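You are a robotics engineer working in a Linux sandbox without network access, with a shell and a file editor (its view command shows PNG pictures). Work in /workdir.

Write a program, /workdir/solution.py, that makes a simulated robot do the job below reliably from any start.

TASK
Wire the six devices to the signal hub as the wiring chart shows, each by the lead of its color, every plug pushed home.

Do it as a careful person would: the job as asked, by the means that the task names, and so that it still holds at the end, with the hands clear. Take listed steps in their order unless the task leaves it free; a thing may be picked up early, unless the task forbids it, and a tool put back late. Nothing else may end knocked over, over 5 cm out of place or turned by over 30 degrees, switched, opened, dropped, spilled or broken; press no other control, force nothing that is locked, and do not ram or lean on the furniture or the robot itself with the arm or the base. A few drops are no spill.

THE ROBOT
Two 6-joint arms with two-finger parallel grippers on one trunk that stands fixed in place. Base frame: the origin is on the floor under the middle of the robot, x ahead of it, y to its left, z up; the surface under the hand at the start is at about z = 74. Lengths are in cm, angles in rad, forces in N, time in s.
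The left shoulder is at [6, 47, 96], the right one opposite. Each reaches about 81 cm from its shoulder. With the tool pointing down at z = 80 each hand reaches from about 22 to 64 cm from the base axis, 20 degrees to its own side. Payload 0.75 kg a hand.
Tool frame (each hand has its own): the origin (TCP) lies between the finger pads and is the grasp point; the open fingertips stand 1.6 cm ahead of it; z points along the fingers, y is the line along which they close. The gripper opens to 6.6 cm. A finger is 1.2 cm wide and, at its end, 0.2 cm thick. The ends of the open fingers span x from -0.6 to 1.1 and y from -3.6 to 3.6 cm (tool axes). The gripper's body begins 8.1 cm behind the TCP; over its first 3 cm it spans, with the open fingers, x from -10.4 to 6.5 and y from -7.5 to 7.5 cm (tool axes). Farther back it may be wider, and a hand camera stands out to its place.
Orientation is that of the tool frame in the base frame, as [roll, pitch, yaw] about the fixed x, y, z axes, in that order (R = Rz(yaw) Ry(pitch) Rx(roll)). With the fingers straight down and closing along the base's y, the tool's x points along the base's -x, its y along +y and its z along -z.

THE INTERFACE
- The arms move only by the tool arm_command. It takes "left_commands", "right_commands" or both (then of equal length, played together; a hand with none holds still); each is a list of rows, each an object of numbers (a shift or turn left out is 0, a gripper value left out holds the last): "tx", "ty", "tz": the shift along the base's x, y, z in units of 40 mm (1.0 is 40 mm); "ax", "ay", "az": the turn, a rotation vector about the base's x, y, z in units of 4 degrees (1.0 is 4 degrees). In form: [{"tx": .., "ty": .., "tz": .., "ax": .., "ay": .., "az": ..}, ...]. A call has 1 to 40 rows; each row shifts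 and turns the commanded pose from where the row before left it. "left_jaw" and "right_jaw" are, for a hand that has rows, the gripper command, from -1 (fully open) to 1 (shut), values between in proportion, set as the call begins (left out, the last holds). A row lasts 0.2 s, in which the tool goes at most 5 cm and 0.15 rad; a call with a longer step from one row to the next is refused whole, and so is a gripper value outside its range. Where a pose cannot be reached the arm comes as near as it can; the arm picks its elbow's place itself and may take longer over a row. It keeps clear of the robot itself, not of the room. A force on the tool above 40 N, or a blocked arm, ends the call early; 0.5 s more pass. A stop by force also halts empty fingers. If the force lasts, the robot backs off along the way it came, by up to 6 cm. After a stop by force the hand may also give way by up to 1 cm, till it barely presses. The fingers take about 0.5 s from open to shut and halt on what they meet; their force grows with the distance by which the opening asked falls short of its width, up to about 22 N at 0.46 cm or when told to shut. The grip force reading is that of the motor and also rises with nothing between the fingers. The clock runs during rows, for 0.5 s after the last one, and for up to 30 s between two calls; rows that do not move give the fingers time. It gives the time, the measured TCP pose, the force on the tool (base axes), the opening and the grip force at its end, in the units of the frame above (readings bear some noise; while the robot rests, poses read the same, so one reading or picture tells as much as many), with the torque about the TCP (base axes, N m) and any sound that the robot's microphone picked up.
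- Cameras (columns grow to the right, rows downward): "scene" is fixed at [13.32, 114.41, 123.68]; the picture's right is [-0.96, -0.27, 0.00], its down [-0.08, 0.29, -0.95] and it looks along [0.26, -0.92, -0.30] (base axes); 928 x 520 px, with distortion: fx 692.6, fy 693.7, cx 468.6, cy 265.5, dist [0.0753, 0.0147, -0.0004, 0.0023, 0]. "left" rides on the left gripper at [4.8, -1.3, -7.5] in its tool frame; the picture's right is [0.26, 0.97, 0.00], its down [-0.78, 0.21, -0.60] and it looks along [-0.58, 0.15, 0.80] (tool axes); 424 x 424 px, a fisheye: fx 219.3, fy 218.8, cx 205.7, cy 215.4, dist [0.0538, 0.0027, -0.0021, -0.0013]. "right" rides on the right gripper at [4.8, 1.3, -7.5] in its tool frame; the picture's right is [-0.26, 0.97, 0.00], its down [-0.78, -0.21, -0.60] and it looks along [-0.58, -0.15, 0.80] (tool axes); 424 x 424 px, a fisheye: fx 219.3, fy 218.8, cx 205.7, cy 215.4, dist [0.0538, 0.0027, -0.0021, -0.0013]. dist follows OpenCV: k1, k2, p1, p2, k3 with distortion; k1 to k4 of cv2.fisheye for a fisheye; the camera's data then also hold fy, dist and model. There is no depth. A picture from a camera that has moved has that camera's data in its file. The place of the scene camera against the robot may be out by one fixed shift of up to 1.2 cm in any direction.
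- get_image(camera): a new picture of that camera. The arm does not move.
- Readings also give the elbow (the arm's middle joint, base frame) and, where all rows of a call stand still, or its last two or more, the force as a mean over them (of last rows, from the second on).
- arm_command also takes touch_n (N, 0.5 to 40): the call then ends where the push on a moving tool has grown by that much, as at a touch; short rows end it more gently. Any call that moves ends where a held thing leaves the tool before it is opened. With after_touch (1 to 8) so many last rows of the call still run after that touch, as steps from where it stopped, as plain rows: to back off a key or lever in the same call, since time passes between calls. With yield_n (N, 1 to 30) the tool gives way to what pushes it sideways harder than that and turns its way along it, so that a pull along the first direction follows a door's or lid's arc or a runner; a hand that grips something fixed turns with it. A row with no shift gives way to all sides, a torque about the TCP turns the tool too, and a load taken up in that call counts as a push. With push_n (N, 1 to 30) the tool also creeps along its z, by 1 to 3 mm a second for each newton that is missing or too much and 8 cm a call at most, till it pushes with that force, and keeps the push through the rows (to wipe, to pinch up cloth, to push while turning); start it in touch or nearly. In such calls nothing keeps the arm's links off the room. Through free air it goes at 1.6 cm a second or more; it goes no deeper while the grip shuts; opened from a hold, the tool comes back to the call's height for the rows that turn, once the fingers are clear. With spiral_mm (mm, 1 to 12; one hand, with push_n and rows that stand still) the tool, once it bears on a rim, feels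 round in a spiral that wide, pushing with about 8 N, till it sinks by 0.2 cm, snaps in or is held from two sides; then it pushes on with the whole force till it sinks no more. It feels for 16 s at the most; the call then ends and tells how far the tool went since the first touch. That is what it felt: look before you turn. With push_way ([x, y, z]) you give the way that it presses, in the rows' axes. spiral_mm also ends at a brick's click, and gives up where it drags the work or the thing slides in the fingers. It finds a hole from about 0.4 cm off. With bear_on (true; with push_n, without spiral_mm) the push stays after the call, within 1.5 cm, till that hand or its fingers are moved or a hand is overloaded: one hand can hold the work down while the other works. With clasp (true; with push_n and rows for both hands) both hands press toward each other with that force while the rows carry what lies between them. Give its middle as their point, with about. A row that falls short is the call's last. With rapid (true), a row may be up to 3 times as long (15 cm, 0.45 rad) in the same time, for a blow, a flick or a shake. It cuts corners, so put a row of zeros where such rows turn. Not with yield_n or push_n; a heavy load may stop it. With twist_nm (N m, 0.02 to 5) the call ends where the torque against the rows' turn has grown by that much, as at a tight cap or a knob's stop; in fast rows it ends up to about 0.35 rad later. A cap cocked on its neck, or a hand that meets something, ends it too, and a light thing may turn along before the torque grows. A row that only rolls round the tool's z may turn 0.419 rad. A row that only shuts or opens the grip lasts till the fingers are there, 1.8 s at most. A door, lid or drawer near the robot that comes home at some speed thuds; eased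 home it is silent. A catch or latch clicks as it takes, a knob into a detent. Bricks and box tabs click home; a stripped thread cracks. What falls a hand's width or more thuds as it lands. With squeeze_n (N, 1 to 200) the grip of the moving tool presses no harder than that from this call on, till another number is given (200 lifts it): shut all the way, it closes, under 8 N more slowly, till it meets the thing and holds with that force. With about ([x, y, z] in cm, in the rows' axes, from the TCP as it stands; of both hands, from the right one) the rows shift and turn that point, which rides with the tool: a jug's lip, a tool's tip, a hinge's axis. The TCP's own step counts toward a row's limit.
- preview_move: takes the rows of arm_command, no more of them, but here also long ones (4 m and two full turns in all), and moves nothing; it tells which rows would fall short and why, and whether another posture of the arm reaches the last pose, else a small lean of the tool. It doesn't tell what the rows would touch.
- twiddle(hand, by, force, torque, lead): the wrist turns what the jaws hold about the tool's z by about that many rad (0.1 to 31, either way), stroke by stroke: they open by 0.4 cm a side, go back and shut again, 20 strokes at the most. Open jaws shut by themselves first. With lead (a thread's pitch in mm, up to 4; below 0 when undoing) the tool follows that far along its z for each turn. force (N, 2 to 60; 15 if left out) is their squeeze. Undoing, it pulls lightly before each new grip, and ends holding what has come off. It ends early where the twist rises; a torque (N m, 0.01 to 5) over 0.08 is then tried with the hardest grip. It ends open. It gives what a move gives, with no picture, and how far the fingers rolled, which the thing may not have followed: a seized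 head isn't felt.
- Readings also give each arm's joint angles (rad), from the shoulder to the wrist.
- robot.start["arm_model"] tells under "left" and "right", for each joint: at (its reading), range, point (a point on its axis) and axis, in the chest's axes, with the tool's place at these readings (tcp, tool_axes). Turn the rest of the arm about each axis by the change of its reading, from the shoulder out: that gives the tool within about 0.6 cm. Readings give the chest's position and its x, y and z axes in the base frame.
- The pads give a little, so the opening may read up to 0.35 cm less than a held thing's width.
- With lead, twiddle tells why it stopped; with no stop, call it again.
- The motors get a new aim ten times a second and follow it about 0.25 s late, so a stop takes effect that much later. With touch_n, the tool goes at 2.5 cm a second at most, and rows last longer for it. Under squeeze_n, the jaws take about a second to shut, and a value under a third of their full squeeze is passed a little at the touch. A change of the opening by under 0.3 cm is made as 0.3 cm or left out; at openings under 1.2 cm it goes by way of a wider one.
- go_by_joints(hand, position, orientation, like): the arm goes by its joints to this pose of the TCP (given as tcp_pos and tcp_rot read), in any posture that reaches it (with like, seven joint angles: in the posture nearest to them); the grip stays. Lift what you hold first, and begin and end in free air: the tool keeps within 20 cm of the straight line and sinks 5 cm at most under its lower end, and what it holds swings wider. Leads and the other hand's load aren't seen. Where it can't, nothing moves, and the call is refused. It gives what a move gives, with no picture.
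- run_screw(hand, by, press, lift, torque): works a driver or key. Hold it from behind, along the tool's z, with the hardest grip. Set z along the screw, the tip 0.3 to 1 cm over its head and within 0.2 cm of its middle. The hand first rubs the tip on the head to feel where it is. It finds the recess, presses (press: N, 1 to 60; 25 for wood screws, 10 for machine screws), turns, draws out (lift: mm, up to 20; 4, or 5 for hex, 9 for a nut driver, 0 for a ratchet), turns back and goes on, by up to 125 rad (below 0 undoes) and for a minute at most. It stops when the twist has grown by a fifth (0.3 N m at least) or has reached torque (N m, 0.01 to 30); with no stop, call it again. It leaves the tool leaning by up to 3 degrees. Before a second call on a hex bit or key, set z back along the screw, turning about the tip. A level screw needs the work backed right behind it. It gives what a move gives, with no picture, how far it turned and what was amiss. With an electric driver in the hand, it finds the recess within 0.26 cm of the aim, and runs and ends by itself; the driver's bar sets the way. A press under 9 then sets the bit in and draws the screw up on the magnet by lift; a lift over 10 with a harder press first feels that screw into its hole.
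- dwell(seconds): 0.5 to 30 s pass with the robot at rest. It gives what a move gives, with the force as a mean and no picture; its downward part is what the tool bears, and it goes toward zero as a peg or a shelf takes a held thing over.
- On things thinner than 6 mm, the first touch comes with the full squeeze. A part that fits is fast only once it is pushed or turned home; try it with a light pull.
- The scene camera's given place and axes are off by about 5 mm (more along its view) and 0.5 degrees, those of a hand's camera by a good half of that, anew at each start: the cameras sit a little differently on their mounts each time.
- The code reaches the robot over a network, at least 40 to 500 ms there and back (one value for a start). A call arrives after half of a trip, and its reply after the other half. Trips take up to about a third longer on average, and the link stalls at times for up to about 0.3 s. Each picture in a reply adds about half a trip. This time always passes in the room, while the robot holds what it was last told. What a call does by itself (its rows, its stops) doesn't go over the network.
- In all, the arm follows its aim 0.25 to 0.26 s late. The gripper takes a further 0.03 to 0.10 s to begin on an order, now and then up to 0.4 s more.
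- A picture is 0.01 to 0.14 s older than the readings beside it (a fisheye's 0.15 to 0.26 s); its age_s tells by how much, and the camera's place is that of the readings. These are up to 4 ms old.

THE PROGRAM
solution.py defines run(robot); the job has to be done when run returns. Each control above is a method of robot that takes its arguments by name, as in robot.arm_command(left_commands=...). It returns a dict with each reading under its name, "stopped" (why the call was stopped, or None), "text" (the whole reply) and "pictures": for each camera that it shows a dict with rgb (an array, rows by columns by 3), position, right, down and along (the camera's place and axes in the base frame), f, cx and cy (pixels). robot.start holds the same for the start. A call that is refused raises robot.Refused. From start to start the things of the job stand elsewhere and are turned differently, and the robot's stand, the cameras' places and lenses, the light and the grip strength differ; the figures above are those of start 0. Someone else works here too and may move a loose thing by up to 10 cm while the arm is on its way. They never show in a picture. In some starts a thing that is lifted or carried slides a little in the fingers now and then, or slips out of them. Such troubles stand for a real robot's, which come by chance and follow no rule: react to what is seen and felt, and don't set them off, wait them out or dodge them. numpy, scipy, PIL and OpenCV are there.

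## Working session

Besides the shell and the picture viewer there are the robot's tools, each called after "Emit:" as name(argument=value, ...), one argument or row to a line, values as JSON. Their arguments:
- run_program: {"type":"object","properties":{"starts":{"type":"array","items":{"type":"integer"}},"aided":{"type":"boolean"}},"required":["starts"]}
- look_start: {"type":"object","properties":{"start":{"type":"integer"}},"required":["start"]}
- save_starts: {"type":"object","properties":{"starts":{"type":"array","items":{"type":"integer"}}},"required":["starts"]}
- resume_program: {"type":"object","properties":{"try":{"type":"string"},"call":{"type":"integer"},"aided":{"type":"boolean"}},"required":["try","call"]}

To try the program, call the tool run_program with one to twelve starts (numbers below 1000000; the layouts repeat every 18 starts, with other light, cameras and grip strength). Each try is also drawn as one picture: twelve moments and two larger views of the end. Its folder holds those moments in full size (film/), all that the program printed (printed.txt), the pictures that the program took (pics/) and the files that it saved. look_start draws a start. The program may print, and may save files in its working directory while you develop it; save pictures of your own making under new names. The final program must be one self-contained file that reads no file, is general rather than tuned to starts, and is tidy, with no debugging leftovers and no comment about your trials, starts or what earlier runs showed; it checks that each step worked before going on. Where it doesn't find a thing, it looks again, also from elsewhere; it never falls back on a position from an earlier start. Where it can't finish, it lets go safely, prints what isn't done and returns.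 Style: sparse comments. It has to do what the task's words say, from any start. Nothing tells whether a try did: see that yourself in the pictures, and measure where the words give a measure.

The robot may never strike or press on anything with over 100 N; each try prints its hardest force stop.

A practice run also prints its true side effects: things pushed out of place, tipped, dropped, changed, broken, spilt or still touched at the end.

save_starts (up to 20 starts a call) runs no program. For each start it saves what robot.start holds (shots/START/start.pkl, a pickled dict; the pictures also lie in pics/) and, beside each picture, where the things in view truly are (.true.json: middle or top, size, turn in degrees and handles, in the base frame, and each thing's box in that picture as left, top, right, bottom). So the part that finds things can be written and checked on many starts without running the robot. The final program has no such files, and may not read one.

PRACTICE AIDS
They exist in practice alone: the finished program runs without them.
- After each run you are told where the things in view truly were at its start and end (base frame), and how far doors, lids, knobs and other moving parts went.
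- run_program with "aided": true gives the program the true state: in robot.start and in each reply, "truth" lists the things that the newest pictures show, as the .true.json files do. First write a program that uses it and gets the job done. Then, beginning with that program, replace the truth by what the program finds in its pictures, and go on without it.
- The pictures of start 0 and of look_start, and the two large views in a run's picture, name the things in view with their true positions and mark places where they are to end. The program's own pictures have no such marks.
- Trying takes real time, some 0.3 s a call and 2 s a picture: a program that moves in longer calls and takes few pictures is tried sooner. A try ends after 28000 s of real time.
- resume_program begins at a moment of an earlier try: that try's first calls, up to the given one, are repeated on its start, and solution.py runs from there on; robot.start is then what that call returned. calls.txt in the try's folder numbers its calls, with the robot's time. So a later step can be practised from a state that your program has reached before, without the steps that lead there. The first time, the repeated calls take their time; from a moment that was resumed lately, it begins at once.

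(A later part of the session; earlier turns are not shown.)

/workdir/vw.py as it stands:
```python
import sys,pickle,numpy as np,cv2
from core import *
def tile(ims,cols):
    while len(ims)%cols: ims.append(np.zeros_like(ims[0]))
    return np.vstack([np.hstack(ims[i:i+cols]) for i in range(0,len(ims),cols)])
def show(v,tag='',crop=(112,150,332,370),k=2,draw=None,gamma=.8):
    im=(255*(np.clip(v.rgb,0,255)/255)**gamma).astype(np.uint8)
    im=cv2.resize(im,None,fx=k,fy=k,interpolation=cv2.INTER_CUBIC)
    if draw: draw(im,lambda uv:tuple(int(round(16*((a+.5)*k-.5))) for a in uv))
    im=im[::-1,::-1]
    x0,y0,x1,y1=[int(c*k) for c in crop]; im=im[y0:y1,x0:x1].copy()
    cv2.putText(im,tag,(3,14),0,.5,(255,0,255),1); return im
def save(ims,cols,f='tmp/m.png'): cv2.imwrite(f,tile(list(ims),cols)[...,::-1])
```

Emit:
run_program(
  starts=[22,33,21,24,26,28,29,30],
)

```text
start 22: the program ran to its end; ended at 1080 s after 688 calls; force stops 0; side effects: none; picture: runs/026_start22/film.png
truly, at the start (base frame, cm): yellow lead middle [32.5, -5.2, 74.4]; yellow plug middle [45.0, -7.3, 74.7], turned -118.0 degrees; yellow plug middle [41.3, -14.4, 74.7], turned -116.0 degrees; black lead middle [35.3, -13.8, 74.3]; black plug middle [47.8, -14.7, 74.7], turned -115.0 degrees; black plug middle [45.0, -22.3, 74.7], turned -112.0 degrees; red lead middle [34.1, 17.4, 74.3]; red plug middle [46.8, 18.5, 74.7], turned -103.0 degrees; red plug middle [44.9, 10.8, 74.7], turned -103.0 degrees; white lead middle [33.4, 10.7, 74.4]; white plug middle [44.1, 15.8, 74.7], turned -92.0 degrees; white plug middle [46.6, 6.8, 74.7], turned -88.0 degrees; blue lead middle [26.2, 31.3, 74.3]; blue plug middle [38.8, 32.5, 74.7], turned -103.0 degrees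; blue plug middle [37.0, 24.7, 74.7], turned -103.0 degrees; green lead middle [26.5, -29.9, 74.3]
truly, at the end (base frame, cm): yellow lead middle [40.0, 16.4, 76.4]; yellow plug middle [50.4, 28.5, 78.5], turned -89.0 degrees; yellow plug middle [50.4, 4.5, 78.5], turned -90.0 degrees; black lead middle [39.7, 8.8, 76.4]; black plug middle [50.4, 20.5, 78.5], turned -90.0 degrees; black plug middle [50.4, -2.3, 78.5], turned -89.0 degrees; red lead middle [38.7, 7.2, 76.0]; red plug middle [50.4, 12.5, 78.5], turned -90.0 degrees; red plug middle [50.3, 1.2, 78.5], turned -93.0 degrees; white lead middle [39.0, -13.4, 76.0]; white plug middle [50.4, -5.7, 78.5], turned -89.0 degrees; white plug middle [50.4, -20.5, 78.5], turned -90.0 degrees; blue lead middle [39.0, -20.5, 76.1]; blue plug middle [50.4, -12.5, 78.5], turned -90.0 degrees; blue plug middle [50.4, -28.5, 78.5], turned -90.0 degrees; green lead middle [40.8, -22.7, 76.2]

start 33: the program ran to its end; ended at 1148 s after 745 calls; force stops 1, the hardest at 40 N; side effects: none; picture: runs/026_start33/film.png
truly, at the start (base frame, cm): yellow lead middle [33.9, -0.7, 74.3]; yellow plug middle [46.1, 2.9, 74.7], turned -92.0 degrees; yellow plug middle [45.8, -5.1, 74.7], turned -92.0 degrees; black lead middle [36.2, -30.6, 74.3]; black plug middle [44.0, -20.5, 74.7], turned -56.0 degrees; black plug middle [48.4, -27.1, 74.7], turned -57.0 degrees; red lead middle [36.2, 17.6, 74.3]; red plug middle [48.8, 19.1, 74.7], turned -102.0 degrees; red plug middle [47.2, 11.2, 74.7], turned -102.0 degrees; white lead middle [25.7, 1.0, 74.4]; white plug middle [37.8, 5.2, 74.7], turned -89.0 degrees; white plug middle [37.7, -2.8, 74.7], turned -89.0 degrees; blue lead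 middle [33.5, 38.8, 74.3]; blue plug middle [45.9, 36.0, 74.7], turned -121.0 degrees; blue plug middle [41.7, 29.1, 74.7], turned -121.0 degrees; green lead middle [28.0, -37.0, 74.4]
truly, at the end (base frame, cm): yellow lead middle [40.0, 15.6, 76.5]; yellow plug middle [50.4, 28.5, 78.5], turned -90.0 degrees; yellow plug middle [50.4, 4.5, 78.5], turned -90.0 degrees; black lead middle [40.6, 9.9, 77.4]; black plug middle [50.4, 20.5, 78.4], turned 91.0 degrees; black plug middle [50.4, -2.3, 78.5], turned 90.0 degrees; red lead middle [38.8, 6.7, 76.1]; red plug middle [50.4, 12.5, 78.5], turned -90.0 degrees; red plug middle [50.4, 1.1, 78.5], turned -90.0 degrees; white lead middle [43.4, -12.7, 77.8]; white plug middle [50.3, -5.8, 78.5], turned 93.0 degrees; white plug middle [50.4, -20.5, 78.5], turned 90.0 degrees; blue lead middle [39.1, -19.6, 76.9]; blue plug middle [50.4, -28.5, 78.5], turned -90.0 degrees; blue plug middle [50.4, -12.5, 78.5], turned 90.0 degrees; green lead middle [40.8, -22.8, 76.1]

start 21: the program ran to its end; ended at 1288 s after 716 calls; force stops 1, the hardest at 40 N; side effects: none; picture: runs/026_start21/film.png
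truly, at the start (base frame, cm): yellow lead middle [34.5, -16.7, 74.4]; yellow plug middle [47.0, -14.3, 74.7], turned -95.0 degrees; yellow plug middle [45.9, -22.3, 74.7], turned -98.0 degrees; black lead middle [31.7, -14.0, 74.3]; black plug middle [43.8, -10.4, 74.7], turned -92.0 degrees; black plug middle [43.7, -18.3, 74.7], turned -93.0 degrees; red lead middle [32.6, 19.0, 74.5]; red plug middle [45.4, 19.8, 74.8], turned -103.0 degrees; red plug middle [43.2, 12.1, 74.7], turned -107.0 degrees; white lead middle [33.2, -2.1, 74.3]; white plug middle [44.9, 2.8, 74.7], turned -86.0 degrees; white plug middle [45.5, -5.2, 74.7], turned -86.0 degrees; blue lead middle [35.1, 25.4, 74.3]; blue plug middle [44.8, 33.3, 74.7], turned -71.0 degrees; blue plug middle [47.9, 25.9, 74.7], turned -71.0 degrees; green lead middle [39.3, -45.5, 74.3]
truly, at the end (base frame, cm): yellow lead middle [40.2, 17.3, 76.0]; yellow plug middle [50.4, 28.5, 78.5], turned -90.0 degrees; yellow plug middle [50.4, 4.5, 78.5], turned -91.0 degrees; black lead middle [39.8, 9.0, 76.0]; black plug middle [50.4, 20.5, 78.4], turned -89.0 degrees; black plug middle [50.4, -2.3, 78.5], turned -90.0 degrees; red lead middle [40.5, 9.4, 78.9]; red plug middle [50.4, 12.5, 78.5], turned -90.0 degrees; red plug middle [50.4, 1.1, 78.5], turned -90.0 degrees; white lead middle [39.1, -13.3, 75.8]; white plug middle [50.4, -5.7, 78.5], turned -90.0 degrees; white plug middle [50.4, -20.5, 78.5], turned -90.0 degrees; blue lead middle [39.0, -20.1, 76.1]; blue plug middle [50.4, -12.5, 78.5], turned -90.0 degrees; blue plug middle [50.4, -28.5, 78.5], turned -90.0 degrees; green lead middle [40.7, -22.8, 76.3]

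start 24: the program ran to its end; ended at 1195 s after 773 calls; force stops 1, the hardest at 40 N; side effects: none; picture: runs/026_start24/film.png
truly, at the start (base frame, cm): yellow lead middle [31.6, -2.1, 74.3]; yellow plug middle [43.6, 1.9, 74.7], turned -90.0 degrees; yellow plug middle [43.6, -6.1, 74.7], turned -90.0 degrees; black lead middle [34.1, -14.4, 74.3]; black plug middle [46.6, -11.8, 74.7], turned -97.0 degrees; black plug middle [45.6, -19.8, 74.7], turned -97.0 degrees; red lead middle [29.4, 21.7, 74.3]; red plug middle [41.6, 18.1, 74.7], turned -125.0 degrees; red plug middle [37.0, 11.5, 74.7], turned -125.0 degrees; white lead middle [30.8, 2.8, 74.4]; white plug middle [43.2, 5.6, 74.7], turned -97.0 degrees; white plug middle [42.3, -2.4, 74.7], turned -97.0 degrees; blue lead middle [36.6, 19.9, 74.4]; blue plug middle [47.0, 26.3, 74.7], turned -80.0 degrees; blue plug middle [48.4, 18.4, 74.7], turned -80.0 degrees; green lead middle [32.9, -31.6, 74.3]
truly, at the end (base frame, cm): yellow lead middle [39.9, 16.7, 76.6]; yellow plug middle [50.4, 28.5, 78.5], turned -90.0 degrees; yellow plug middle [50.4, 4.5, 78.5], turned -90.0 degrees; black lead middle [39.7, 8.9, 76.6]; black plug middle [50.4, 20.5, 78.5], turned -89.0 degrees; black plug middle [50.4, -2.3, 78.5], turned -90.0 degrees; red lead middle [38.7, 7.3, 76.2]; red plug middle [50.4, 12.5, 78.5], turned -89.0 degrees; red plug middle [50.4, 1.1, 78.5], turned -90.0 degrees; white lead middle [39.0, -14.9, 77.3]; white plug middle [50.3, -5.8, 78.5], turned -88.0 degrees; white plug middle [50.4, -20.5, 78.4], turned -90.0 degrees; blue lead middle [42.8, -14.3, 76.4]; blue plug middle [50.4, -12.5, 78.5], turned -89.0 degrees; blue plug middle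 [46.8, -19.7, 79.0], turned -29.0 degrees; green lead middle [40.7, -22.9, 76.1]
Not finished: the plugs could not all be put in and checked
The blue lead has 1 of its plugs not put in.

start 26: the program ran to its end; ended at 1184 s after 797 calls; force stops 4, the hardest at 40 N; side effects: none; picture: runs/026_start26/film.png
truly, at the start (base frame, cm): yellow lead middle [32.5, -17.4, 74.4]; yellow plug middle [46.4, -14.6, 74.8], turned -95.0 degrees; yellow plug middle [42.4, -22.4, 74.7], turned -89.0 degrees; black lead middle [31.5, -23.1, 74.3]; black plug middle [43.5, -18.9, 74.7], turned -91.0 degrees; black plug middle [43.6, -26.9, 74.7], turned -89.0 degrees; red lead middle [32.2, 14.1, 74.3]; red plug middle [43.8, 19.2, 74.7], turned -85.0 degrees; red plug middle [44.5, 11.3, 74.7], turned -85.0 degrees; white lead middle [35.3, -13.6, 74.5]; white plug middle [39.1, -3.6, 74.7], turned -56.0 degrees; white plug middle [49.3, -8.0, 74.7], turned -56.0 degrees; blue lead middle [32.5, 34.0, 74.3]; blue plug middle [44.7, 30.6, 74.7], turned -124.0 degrees; blue plug middle [40.3, 24.0, 74.7], turned -124.0 degrees; green lead middle [31.7, -42.4, 74.3]
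truly, at the end (base frame, cm): yellow lead middle [40.0, 16.2, 76.3]; yellow plug middle [50.3, 28.4, 78.5], turned -88.0 degrees; yellow plug middle [50.4, 4.5, 78.6], turned -90.0 degrees; black lead middle [40.2, 9.0, 76.6]; black plug middle [50.4, 20.5, 78.5], turned -90.0 degrees; black plug middle [50.4, -2.3, 78.5], turned -90.0 degrees; red lead middle [41.4, 12.0, 77.1]; red plug middle [50.4, 12.5, 78.5], turned -89.0 degrees; red plug middle [50.4, 1.2, 78.5], turned -92.0 degrees; white lead middle [38.9, -13.1, 76.1]; white plug middle [50.4, -5.7, 78.5], turned -90.0 degrees; white plug middle [50.4, -20.5, 78.5], turned -90.0 degrees; blue lead middle [39.0, -20.3, 76.1]; blue plug middle [50.4, -12.5, 78.5], turned -90.0 degrees; blue plug middle [50.3, -28.5, 78.6], turned -91.0 degrees; green lead middle [40.6, -22.7, 76.6]

start 28: the program ran to its end; ended at 1089 s after 687 calls; force stops 1, the hardest at 40 N; side effects: none; picture: runs/026_start28/film.png
truly, at the start (base frame, cm): yellow lead middle [27.8, -3.3, 74.3]; yellow plug middle [39.4, 1.7, 74.7], turned -85.0 degrees; yellow plug middle [40.1, -6.3, 74.7], turned -85.0 degrees; black lead middle [32.5, -14.8, 74.3]; black plug middle [44.4, -10.3, 74.7], turned -87.0 degrees; black plug middle [44.7, -18.3, 74.7], turned -88.0 degrees; red lead middle [30.8, 17.5, 74.3]; red plug middle [43.3, 19.5, 74.7], turned -99.0 degrees; red plug middle [42.0, 11.6, 74.7], turned -99.0 degrees; white lead middle [36.8, -5.2, 74.4]; white plug middle [47.6, 1.3, 74.7], turned -77.0 degrees; white plug middle [49.4, -6.4, 74.7], turned -77.0 degrees; blue lead middle [32.9, 34.3, 74.3]; blue plug middle [45.5, 35.2, 74.7], turned -104.0 degrees; blue plug middle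 [43.6, 27.4, 74.7], turned -104.0 degrees; green lead middle [33.6, -41.7, 74.3]
truly, at the end (base frame, cm): yellow lead middle [39.9, 16.3, 76.5]; yellow plug middle [50.4, 28.5, 78.5], turned -90.0 degrees; yellow plug middle [50.4, 4.5, 78.5], turned -89.0 degrees; black lead middle [39.7, 9.0, 76.4]; black plug middle [50.4, 20.5, 78.5], turned -90.0 degrees; black plug middle [50.4, -2.3, 78.5], turned -90.0 degrees; red lead middle [38.8, 6.9, 75.8]; red plug middle [50.3, 12.5, 78.4], turned -90.0 degrees; red plug middle [50.4, 1.1, 78.5], turned -90.0 degrees; white lead middle [40.9, -15.4, 76.9]; white plug middle [50.4, -5.7, 78.5], turned 90.0 degrees; white plug middle [50.3, -20.5, 78.5], turned -120.0 degrees; blue lead middle [39.0, -20.5, 76.3]; blue plug middle [50.3, -12.5, 78.6], turned -91.0 degrees; blue plug middle [50.4, -28.5, 78.5], turned -91.0 degrees; green lead middle [40.4, -22.5, 77.6]

start 29: the program ran to its end; ended at 905 s after 636 calls; force stops 0; side effects: none; picture: runs/026_start29/film.png
truly, at the start (base frame, cm): yellow lead middle [34.7, -9.9, 74.3]; yellow plug middle [46.8, -6.5, 74.7], turned -91.0 degrees; yellow plug middle [46.6, -14.5, 74.7], turned -92.0 degrees; black lead middle [36.2, -19.7, 74.3]; black plug middle [49.0, -18.6, 74.7], turned -105.0 degrees; black plug middle [46.9, -26.3, 74.7], turned -105.0 degrees; red lead middle [37.0, 14.6, 74.3]; red plug middle [49.1, 18.3, 74.7], turned -91.0 degrees; red plug middle [48.9, 10.3, 74.7], turned -91.0 degrees; white lead middle [27.3, 0.4, 74.3]; white plug middle [39.5, 3.7, 74.7], turned -93.0 degrees; white plug middle [39.1, -4.3, 74.7], turned -93.0 degrees; blue lead middle [28.2, 36.8, 74.3]; blue plug middle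 [40.6, 33.9, 74.7], turned -122.0 degrees; blue plug middle [36.4, 27.1, 74.7], turned -122.0 degrees; green lead middle [26.5, -36.4, 74.3]
truly, at the end (base frame, cm): yellow lead middle [39.9, 16.2, 76.5]; yellow plug middle [50.4, 28.5, 78.5], turned -89.0 degrees; yellow plug middle [50.4, 4.5, 78.5], turned -91.0 degrees; black lead middle [39.7, 9.2, 76.4]; black plug middle [50.4, 20.5, 78.5], turned -90.0 degrees; black plug middle [50.4, -2.3, 78.5], turned -90.0 degrees; red lead middle [38.7, 6.9, 76.0]; red plug middle [50.4, 12.5, 78.4], turned -90.0 degrees; red plug middle [50.4, 1.1, 78.5], turned -90.0 degrees; white lead middle [39.0, -13.3, 76.0]; white plug middle [50.4, -5.7, 78.5], turned -90.0 degrees; white plug middle [50.4, -20.5, 78.5], turned -90.0 degrees; blue lead middle [39.0, -20.4, 76.0]; blue plug middle [50.4, -12.5, 78.5], turned -90.0 degrees; blue plug middle [50.4, -28.5, 78.5], turned -90.0 degrees; green lead middle [40.6, -22.7, 76.7]

start 30: the program ran to its end; ended at 963 s after 648 calls; force stops 1, the hardest at 40 N; side effects: none; picture: runs/026_start30/film.png
truly, at the start (base frame, cm): yellow lead middle [27.3, -6.5, 74.3]; yellow plug middle [40.0, -5.9, 74.7], turned -106.0 degrees; yellow plug middle [37.8, -13.6, 74.8], turned -106.0 degrees; black lead middle [33.1, -16.0, 74.3]; black plug middle [44.7, -10.9, 74.7], turned -85.0 degrees; black plug middle [45.5, -18.9, 74.7], turned -85.0 degrees; red lead middle [29.1, 14.0, 74.4]; red plug middle [40.9, 18.1, 74.7], turned -90.0 degrees; red plug middle [41.5, 10.1, 74.7], turned -92.0 degrees; white lead middle [36.4, 4.4, 74.3]; white plug middle [49.1, 5.6, 74.7], turned -104.0 degrees; white plug middle [47.2, -2.2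, 74.7], turned -104.0 degrees; blue lead middle [35.3, 22.7, 74.3]; blue plug middle [42.7, 33.1, 74.7], turned -54.0 degrees; blue plug middle [47.4, 26.6, 74.7], turned -54.0 degrees; green lead middle [30.8, -34.0, 74.3]
truly, at the end (base frame, cm): yellow lead middle [39.9, 16.4, 76.6]; yellow plug middle [50.4, 28.5, 78.5], turned -89.0 degrees; yellow plug middle [50.4, 4.5, 78.5], turned -90.0 degrees; black lead middle [39.7, 8.8, 76.4]; black plug middle [50.4, 20.5, 78.5], turned -89.0 degrees; black plug middle [50.4, -2.3, 78.5], turned -90.0 degrees; red lead middle [38.8, 6.9, 76.0]; red plug middle [50.4, 12.5, 78.5], turned -90.0 degrees; red plug middle [50.4, 1.1, 78.5], turned -90.0 degrees; white lead middle [39.0, -13.4, 75.9]; white plug middle [50.4, -5.7, 78.4], turned -90.0 degrees; white plug middle [50.4, -20.5, 78.5], turned -90.0 degrees; blue lead middle [39.1, -20.1, 76.1]; blue plug middle [50.4, -12.5, 78.5], turned -90.0 degrees; blue plug middle [50.4, -28.5, 78.5], turned -90.0 degrees; green lead middle [40.7, -22.9, 76.3]
```

```bash
cd /workdir; ./rep.sh 026 | sed -E 's/ (sp|p8|p14)\* ok//g; s/@44//g; s/ again True/ A/g; s/lay\[[^]]*\]/lay/g; s/the plug //g'; grep -h "stopped in\|passed its" runs/026*/log.txt | cut -c1-110
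```

```text
--- runs/026_start21
chart 0.45 0.55 0.24; r white(-7,7)>park ^-11,-48 lay; l red(-7,24)>2 ^-12,2; l red(-12,4)>4 sp; r black(-8,-14)>5 ^-12,11 !! DROP at [-4.  2.  1.]; l yellow(-6,-7)>park/-18 ^-11,40 lay; r white(-11,-40)>6@41 ^-12,-16 !! DROP at [ -8. -47.  42.]; r white(-12,-48)>9 lay ^-10,-5; r white(-10,-17)>9; r white(-10,-6)>6; r green(-4,-32)>7@41 ^-12,-20; r green(-13,-19)>11; l black(-12,10)>1 !! DROP at [-7. 25.  1.]; l blue(-4,30)>10 lay ^-12,12; r blue(-13,10)>8 ^-10,-20; r blue(-11,-21)>10; l black(-5,25)>park ^-11,-4 lay; l yellow(-12,41)>3@34 ^-12,22; l yellow(-12,22)>0; l black(-11,6)>1; l black(-11,0)>5/18; 4:0.17/1.00 A; 5:0.01/0.36 A; END set()
--- runs/026_start22
chart 0.43 0.52 0.23; r white(-5,11)>park/9 ^-11,-36 lay; l red(-8,12)>4; l red(-5,22)>2; r black(-7,-18)>5 ^-12,11 sp; l black(-12,10)>1 !! DROP at [-13.   9.   5.]; l black(-11,12)>1; l yellow(-7,-3)>park ^-11,4 lay; r white(-11,-45)>9/18 ^-12,-2; r white(-13,-3)>6 !! DROP at [-4. -2.  1.]; r white(-3,-2)>6; r green(-16,-16)>7/-9 !! DROP at [-3. -5.  1.]; l blue(-13,37)>park@34/18 ^-11,36 lay; l yellow(-11,13)>0 ^-16,24 sp; l yellow(-15,24)>3/-9 sp; r green(-3,-5)>7; r green(-12,-26)>11; l blue(-12,36)>10@34 lay ^-14,9; r blue(-15,1)>10 ^-16,-8; r blue(-17,-8)>8/18; 5:0.00/0.33 A; 6:0.18/1.00 A; END set()
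--- runs/026_start24
chart 0.51 0.56 0.22; r black(-6,-16)>park ^-11,-36 lay; r green(-8,-22)>7; r green(-6,-30)>11; l yellow(-8,6)>park ^-11,32 lay; r white(-9,10)>6 ^-10,-18 !! DROP at [-7. -2.  4.]; l red(-15,16)>4 !! DROP at [-4.  5.  1.]; l red(-3,5)>4; l red(-10,23)>2; r white(-12,-16)>9; r white(-6,-3)>6; l blue(-3,22)>10 lay; r blue(-9,8)>10 ^-14,-8 !! the socket is out of reach with this grip lay; l yellow(-12,33)>3/9 ^-12,22 !! DROP at [-5. 23. 36.]; r blue(-10,-22)>10; r blue(-14,-4)>8/-9 !! stopped in row 2 (right hand): the force on the tool passed its lay; r blue(-9,-21)>8; l yellow(-11,23)>park ^-11,36 lay; r black(-11,-45)>5/9 ^-10,10; l black(-10,9)>1; l yellow(-11,28)>3; l yellow(-12,33)>0; 5:0.12/0.35 A; 10:0.00/0.00 again False; 9:-0.03/0.53 A; 5:0.12/0.33 A; 9:0.09/0.60 A; 5:0.14/0.35 A; END {10}
--- runs/026_start26
chart 0.59 0.59 0.28; l red(-7,15)>4; l red(-8,23)>2; r yellow(-10,-18)>park ^-11,-40 lay; r black(-8,-23)>5 ^-12,11; l black(-13,11)>1; r white(-15,-11)>6/9; l blue(-7,35)>8@34 lay ^-16,-5 !!2 DROP at [-19.  -2.  25.]; r white(-5,-14)>9 sp sp !! stopped in row 4 (right hand): the force on the tool passed its lay !!2 stopped in row 3 (right hand): the force on the tool passed it; r white(-10,-17)>9; l blue(-12,28)>10@34/18 lay ^-10,10; r blue(-10,9)>8 ^-12,-22; r blue(-13,-23)>10 !! DROP at [ -4. -24.   1.]; r blue(-3,-24)>10; r yellow(-10,-49)>3/9 ^-14,26; l yellow(-14,15)>0; r green(-11,-30)>7@34/18 ^-12,-28; r green(-13,-28)>11; 1:0.22/0.67 A; 2:0.00/0.00 again False; 4:0.16/0.40 A; 5:0.05/0.33 A; 0:-0.11/0.53 A; 5:-0.01/0.36 A; l red(-13,24)>2@22 lay; l red(-10,17)>2; 5:-0.01/0.36 A; END set()
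--- runs/026_start28
chart WRONG 0.4 0.06 0.16; chart 0.44 0.38 0.19; r yellow(-12,-2)>park ^-11,-40 lay; r white(-5,4)>park@34 ^-11,-36 lay; l red(-10,16)>4; l red(-8,23)>2 !! DROP at [-5. 16.  1.]; l red(-4,16)>2; r black(-7,-14)>5 ^-12,11 sp; l black(-13,10)>1; r white(-11,-27)>6@41 ^-12,-16 sp; r white(-13,-15)>9; l blue(-9,31)>10/18 lay ^-10,10 !!2 DROP at [-9. 39. 42.]; l blue(-19,38)>10/-18 lay ^-10,10; r blue(-11,8)>8 ^-12,-22 sp p8* FIRMSTOP ok; r blue(-12,-21)>10 !! DROP at [-12. -20.   5.]; r blue(-10,-20)>10; r yellow(-11,-48)>3@34 lay ^-12,28; l yellow(-11,10)>3; l yellow(-10,14)>0; r green(-8,-30)>7@34/-18 ^-16,-25; r green(-16,-25)>11; 2:0.24/1.00 A; 5:0.20/0.31 A; END set()
--- runs/026_start29
chart 0.56 0.58 0.27; r white(-13,-0)>park ^-11,-38 lay !!2 DROP at [-12. -47.   6.]; l red(-3,14)>4; l red(-3,22)>2; r black(-5,-22)>5 ^-12,11; l black(-9,15)>1; l yellow(-5,-2)>park/-9 ^-11,18 lay; r white(-10,-47)>9 ^-12,-2; r white(-13,-3)>6 !! DROP at [-4. -1.  1.]; r white(-3,-2)>6; l blue(-16,31)>10@34/18 lay ^-10,10; r blue(-15,1)>10 ^-10,-10; r blue(-11,-11)>8 !! DROP at [-4. -9.  1.]; r blue(-3,-8)>8; r green(-13,-29)>7@34 ^-12,-28; r green(-13,-28)>11; l yellow(-11,19)>3; l yellow(-11,26)>0; 5:-0.00/0.40 A; 6:0.18/0.98 A; END set()
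--- runs/026_start30
chart 0.47 0.59 0.26; r white(-5,2)>park ^-11,-38 lay; l red(-11,14)>4 !! DROP at [-4.  5.  1.]; l red(-11,22)>2; l red(-3,5)>4; r black(-7,-15)>5 ^-12,11 !! DROP at [-9. -6. 41.]; r black(-9,-7)>5@41 ^-12,11; l black(-12,10)>1; l yellow(-12,-2)>park ^-11,4 lay; r white(-10,-46)>9/18 ^-12,-4; r white(-13,-6)>6 sp sp p26* ok; r green(-9,-35)>11/-18; r green(-9,-27)>7 !! DROP at [-5. -5.  1.]; r green(-4,-5)>7@34/-18; l blue(-5,31)>park ^-11,48 lay; l yellow(-11,2)>3; l yellow(-11,13)>0 sp p8* FIRMSTOP ok; l blue(-11,39)>10 lay ^-14,9; r blue(-14,9)>8 ^-10,-20; r blue(-11,-20)>10; 5:0.08/0.39 A; 6:0.27/1.00 A; END set()
--- runs/026_start33
chart 0.48 0.57 0.22; r black(-4,-23)>park ^-11,-40 lay; r green(-11,-31)>7@34 ^-12,-19; r green(-13,-18)>11; r yellow(-6,-1)>park ^-11,-28 lay; r white(-10,8)>9 !! DROP at [ -4. -16.   1.]; r white(-13,9)>park/9 ^-11,-10 !!2 DROP at [-14.  -7.  24.]; l red(-3,23)>2 ^-12,2 !! the socket is out of reach with this grip lay; l red(-12,4)>4; l red(-10,16)>2; r white(-10,-12)>9; r white(-14,-6)>6; r black(-11,-49)>5@41 ^-12,11 !! DROP at [-15.   7.  25.]; l blue(-6,40)>8/-9 lay ^-10,-20; r blue(-10,-2)>10; r blue(-9,-4)>8; r black(-13,11)>park ^-11,-6 lay; l black(-11,2)>1 ^-12,10 sp; l black(-13,11)>5@47; r yellow(-11,-37)>3@34 lay ^-12,11; l yellow(-11,-0)>3 ^-16,22; l yellow(-16,22)>0; 3:0.11/0.98 A; 5:-0.03/0.33 A; END set()
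   spiral [ 1.53  0.12 -0.18] [-3. 11. -2.] 1195.8 the force on the tool passed its limit a snap
   go right [-14.39  -4.84   5.  ] miss 7.09 [-2.01  0.39  2.54] [-1. -1.  2.] stopped in row 2 (right hand): 
FAILED stopped in row 2 (right hand): the force on the tool passed its limit at 40 N (the readings are from af
   go right [ -4.74 -16.57   1.7 ] miss 2.80 [-1.59  0.47  2.1 ] [-8. -5.  5.] stopped in row 4 (right hand): 
FAILED stopped in row 4 (right hand): the force on the tool passed its limit at 40 N (the readings are from af
   go right [ -6.   -16.55   5.  ] miss 4.12 [-1.56  0.47  2.08] [-12.  -5.   5.] stopped in row 3 (right hand
FAILED2 stopped in row 3 (right hand): the force on the tool passed its limit at 40 N (the readings are from a
   spiral [ 1.04  0.14 -0.12] [1. 3. 0.] 720.7  the force on the tool passed its limit  snap
   firm 16 [0.14 0.11 0.04] [2. 3. 1.] stopped in row 2 (right hand): the force on the tool passed 
   push 26 [ 0.85 -0.06 -0.19] [-2. -3.  0.] stopped in row 2 (right hand): the arm was blocked; the comm snap
   firm 16 [0.21 0.06 0.05] [-3.  1.  3.] stopped in row 2 (left hand): the force on the tool passed i
   spiral [ 0.74  0.02 -0.07] [-1. -0.  1.] 934.1 the force on the tool passed its limit a snap
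```

```bash
cd /workdir && rm -f tmp/m.png; python3 top.py "026_start24:9..14,-1;026_start26:5..9"
```

```text
(no output)
```

View /workdir/tmp/m.png

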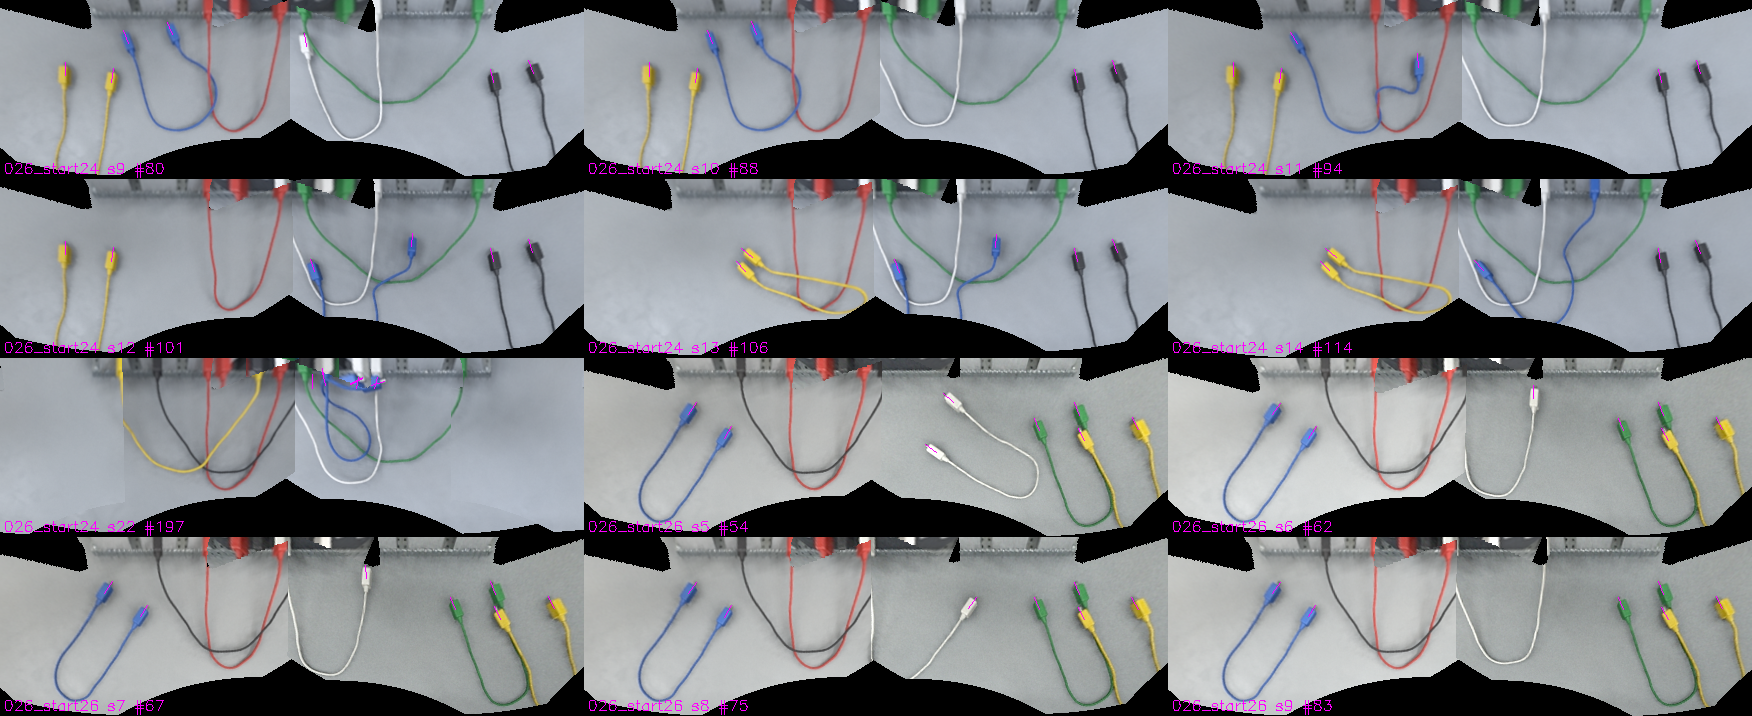

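```bash
cd /workdir && grep -A32 "==== left blue" runs/026_start26/log.txt | head -24 | cut -c1-140; echo; grep -B26 -A3 "^FAILED stopped" runs/026_start26/log.txt | cut -c1-140; echo; grep -B12 -A6 "^FAILED stopped" runs/026_start24/log.txt | cut -c1-140
```

```text
==== left blue [-7.41 34.58 -3.73] 8 34 0
   go left [-7.86 34.89  3.57] miss 0.65 [ 1.37  0.22 -1.65] [ 2. -0.  2.]  snap
   see [0] 6 True [ 0.03  0.01 -0.02 -0.39  0.05  0.14] 1.4 #64
   spot [-7.31 34.57 -3.75] -34 0 0 1.00 1.00 4
   go left [-7.77 34.87  5.  ] miss 0.11 [ 1.05  0.21 -1.32] [-0.  1. -5.]  snap
   go left [-7.77 34.87  0.06] miss 1.17 [ 2.08  0.22 -2.37] [-3.  2.  1.]  snap
   see [0] 3 True [ 0.1  -0.05  0.09 -0.42 -0.12 -0.05] 1.7 #65
   spot [-7.27 34.59 -3.74] -34 0 0 0.98 0.98 4
   go left [-7.72 34.91 -2.44] miss 0.55 [ 2.39  0.27 -2.68] [-8.  5. 20.]  snap
   go left [-7.72 34.91 -2.44] miss 0.54 [ 2.35  0.26 -2.65] [-26.  10.  28.]  snap
   shut 2.38 [-0.39  0.06 -0.08] 0.7 0.7
   go left [-8.11 34.97  5.  ] miss 0.47 [ 1.04  0.22 -1.31] [ 6. -2. -4.]  snap
   see [0] 5 True [-0.03  0.03 -0.07 -0.02  0.15  0.03] 0.9 #66
   hold 0.00 70 [ 1.12  0.   -1.04] [  0.  -10.6   0. ] 42
   lay spot (-2.8800000000000003, array([-17.,   2.]), 0)
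   hoist 28 > -16,-5
   go right [-17. -36.  17.] miss 0.32 [-0.09  0.9   0.3 ] [5. 2. 0.]  snap
   go left [-9.   27.94 42.  ] miss 0.86 [-0.64  1.26  0.79] [-4.  6. -5.]  snap
   go left [-12.12  -7.88  44.24] miss 1.09 [-0.73  0.58  0.67] [-4. 11. -3.]  snap
   go left [-11.62  -7.88  44.24] miss 0.25 [-0.72  0.59  0.66] [-6. 14. -6.]  snap
   go left [-11.16  -7.34  38.24] miss 0.36 [-1.22  0.65  1.19] [ 1. -2.  3.]  snap
   go left [-19.  -2.  24.] miss 0.95 [-0.87  1.5   1.34] [-3. 16. -3.]  snap
FAILED2 DROP at [-19.  -2.  25.]
   go left [-20.21  -1.63  28.75] miss 0.39 [-0.86  1.63  1.23] [-2. 12. -3.]  snap

   go right [ -5.34 -13.85   5.  ] miss 0.40 [-1.28  0.59  1.93] [ 2.  3. -6.]  snap
   see [7, 8, 9, 10, 11] 29 True [ 0.05  0.09 -0.06  0.13  0.12 -0.08] 1.4 #71
   hold 0.95 3 [ 0.54 -0.01 -1.16] [0.   0.56 0.47] 0
   go right [ -6.79 -16.48   1.16] miss 0.48 [-1.64  0.52  2.26] [1. 2. 3.]  snap
   see [7, 8, 11] 29 True [ 0.04  0.02  0.09 -0.07  0.02 -0.14] 1.3 #72
   hold 0.90 3 [ 0.55 -0.01 -1.16] [0.   0.08 0.46] 0
   tip [-3.86 -0.25  0.14]
   go right [ -4.59 -16.49   1.16] miss 0.16 [-1.58  0.47  2.15] [-6. -5.  2.]  snap
   see [7, 8, 11] 28 True [-0.09 -0.06 -0.07 -0.14  0.16  0.04] 2.0 #73
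   hold 0.95 3 [ 0.57 -0.01 -1.17] [0.   0.09 0.78] 0
   tip [-1.37 -0.04 -0.21]
   go right [ -3.8  -16.48   1.17] miss 0.16 [-1.58  0.48  2.14] [-6. -4.  3.]  snap
   see [7, 8, 11] 27 True [ 0.05  0.04 -0.05  0.02  0.1  -0.03] 1.8 #74
   hold 1.00 3 [ 0.46  0.01 -1.17] [ 0.01 -0.81  0.41] 0
   tip [-0.63  0.06 -0.12]
   push 0 [-0.17  0.11 -0.08] [-12.  -6.   8.]  
   push 2 [-0.14  0.12 -0.16] [-16.  -8.   8.]  
   spiral [ 0.47  0.11 -0.29] [-3. -1.  2.] 424.9  it sank and bears again, or is held fro 
   push 8 [ 0.49  0.06 -0.29] [-23. -12.  11.]  
   push 14 [ 0.51  0.05 -0.28] [-28. -13.  10.]  
   spiral [ 0.48  0.03 -0.44] [ -5.  13. -13.] 444.8  
   push 8 [ 0.92 -0.1   0.3 ] [-27.  -4.   1.]  
   push 14 [ 1.07 -0.09  0.43] [-33.  -4.   1.]  
   push 20 [ 1.14 -0.11  0.46] [-36.  -6.   1.]  
   push 26 [ 1.44 -0.12  0.6 ] [-37.  -6.  -3.]  
   go right [ -4.74 -16.57   1.7 ] miss 2.80 [-1.59  0.47  2.1 ] [-8. -5.  5.] stopped in row 4 (right hand): the force on the tool passed i
FAILED stopped in row 4 (right hand): the force on the tool passed its limit at 40 N (the readings are from after the stop); the commanded p
   lay spot (-3.8800000000000003, array([-11., -17.]), -0.25481807079117214)
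   go right [ -6.   -16.55   5.  ] miss 4.12 [-1.56  0.47  2.08] [-12.  -5.   5.] stopped in row 3 (right hand): the force on the tool passe
FAILED2 stopped in row 3 (right hand): the force on the tool passed its limit at 40 N (the readings are from after the stop); the commanded 

SURVEY 2 yel(-14,24,44|1.0) yel(-11,23,49|1.0) blu(-14,-4,40|0.9) bla(-12,-37,11|1.0) bla(-11,-45,19|1.0)
   options yellow:4.2 black:2.8 blue:-5.6
==== right blue [-13.91  -4.41  -3.83] 8 44 -9
   go right [-14.37  -4.7    3.56] miss 0.46 [-1.76  0.31  2.24] [-4. -5.  2.]  snap
   see [5] 13 True [-0.07 -0.03  0.13 -0.03 -0.16 -0.16] 1.7 #116
   spot [-13.88  -4.59  -3.67] 38 0 1 0.90 0.90 4
   go right [-14.36  -4.86   0.13] miss 0.19 [-1.9   0.36  2.42] [-2. -5.  4.]  snap
   see [5] 11 True [-0.05 -0.03 -0.01  0.06  0.13 -0.03] 1.0 #117
   spot [-13.89  -4.61  -3.66] 38 0 1 0.96 0.93 4
   go right [-14.37  -4.88  -2.36] miss 0.10 [-2.04  0.4   2.58] [-2. -4.  5.]  snap
   shut 1.39 [-0.03  0.05  0.  ] 0.7 0.7
   go right [-14.39  -4.84   5.  ] miss 7.09 [-2.01  0.39  2.54] [-1. -1.  2.] stopped in row 2 (right hand): the force on the tool passed i
FAILED stopped in row 2 (right hand): the force on the tool passed its limit at 40 N (the readings are from after the stop); the commanded p
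   lay spot (-3.3000000000000003, array([-10., -21.]), -0.15707963267948966)
   go right [-14.58  -4.45   5.  ] miss 0.73 [-1.58  0.35  2.08] [ 3.  5. -6.]  snap
   go right [-10.54 -20.91   5.  ] miss 0.84 [-1.33  0.64  2.27] [ 3.  6. -6.]  snap
   go right [-10.54 -20.91  -0.34] miss 0.32 [-1.56  0.63  2.54] [-4. -1.  5.]  snap
   see [8] 9 True [ 0.06 -0.01 -0.04 -0.    0.15 -0.06] 0.9 #118
   go right [-10.54 -20.91  -2.34] miss 0.37 [-1.64  0.64  2.63] [-4. -3.  8.]  snap
```

```bash
cd /workdir && wc -l core.py plugs.py chart.py skills.py job.py build.py stub.py && cat build.py && cat stub.py
```

```text
  522 core.py
  227 plugs.py
  114 chart.py
  359 skills.py
  374 job.py
   31 build.py
    7 stub.py
 1634 total
import re,ast,sys
HEAD='''"""Wires six devices to a signal hub as the wiring chart shows.

The hand cameras find the socket row, which then serves as the frame for all poses and corrects the arms' readings.
The chart is read by matching its rows to the printed labels. Lead by lead, each plug is found, gripped, lined up,
felt into its socket and pushed home; at the end every socket is looked at again.
"""
import itertools

import cv2
import numpy as np
from scipy import ndimage
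from scipy.optimize import linear_sum_assignment, minimize
from scipy.spatial.transform import Rotation as Rot

'''
parts=[]
for f in ('core','plugs','chart','skills','job'):
    s=open(f+'.py').read()
    s=s.replace('def log(*words):\n    pass\n\n\n','')
    L=[l for l in s.split('\n') if not re.match(r'(from \S+ import|import )',l) and not l.lstrip().startswith('log(') and not l.endswith('# debug')]
    parts.append('\n'.join(L).strip('\n'))
s=HEAD+'\n\n\n'.join(parts)+'\n'
s=s.replace('self.mount, self.mount_share = fit_mount','self.mount = fit_mount').replace('return mount, share','return mount').replace('share, x = max(fits, key=lambda f: f[0])','_, x = max(fits, key=lambda f: f[0])')
tree=ast.parse(s); L=s.split('\n')
for n in ast.walk(tree):
    if isinstance(n,ast.ExceptHandler) and n.name and not any(isinstance(m,ast.Name) and m.id==n.name for m in ast.walk(n)):
        L[n.lineno-1]=L[n.lineno-1].replace(' as '+n.name,'')
s='\n'.join(L); ast.parse(s)
open(sys.argv[1] if len(sys.argv)>1 else 'solution.py','w').write(s)
print(len(L),'lines; long:',[i+1 for i,l in enumerate(L) if len(l)>130], 'log' if re.search(r'(?<![._\w])log\(',s) else '')
import sys,traceback; sys.path.insert(0,'/workdir')
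import job,dbg
def run(robot):
    log,S=dbg.start(robot,job)
    try: job.run(robot)
    except Exception: log(traceback.format_exc())
    dbg.finish(); robot.get_image(camera='scene')
```

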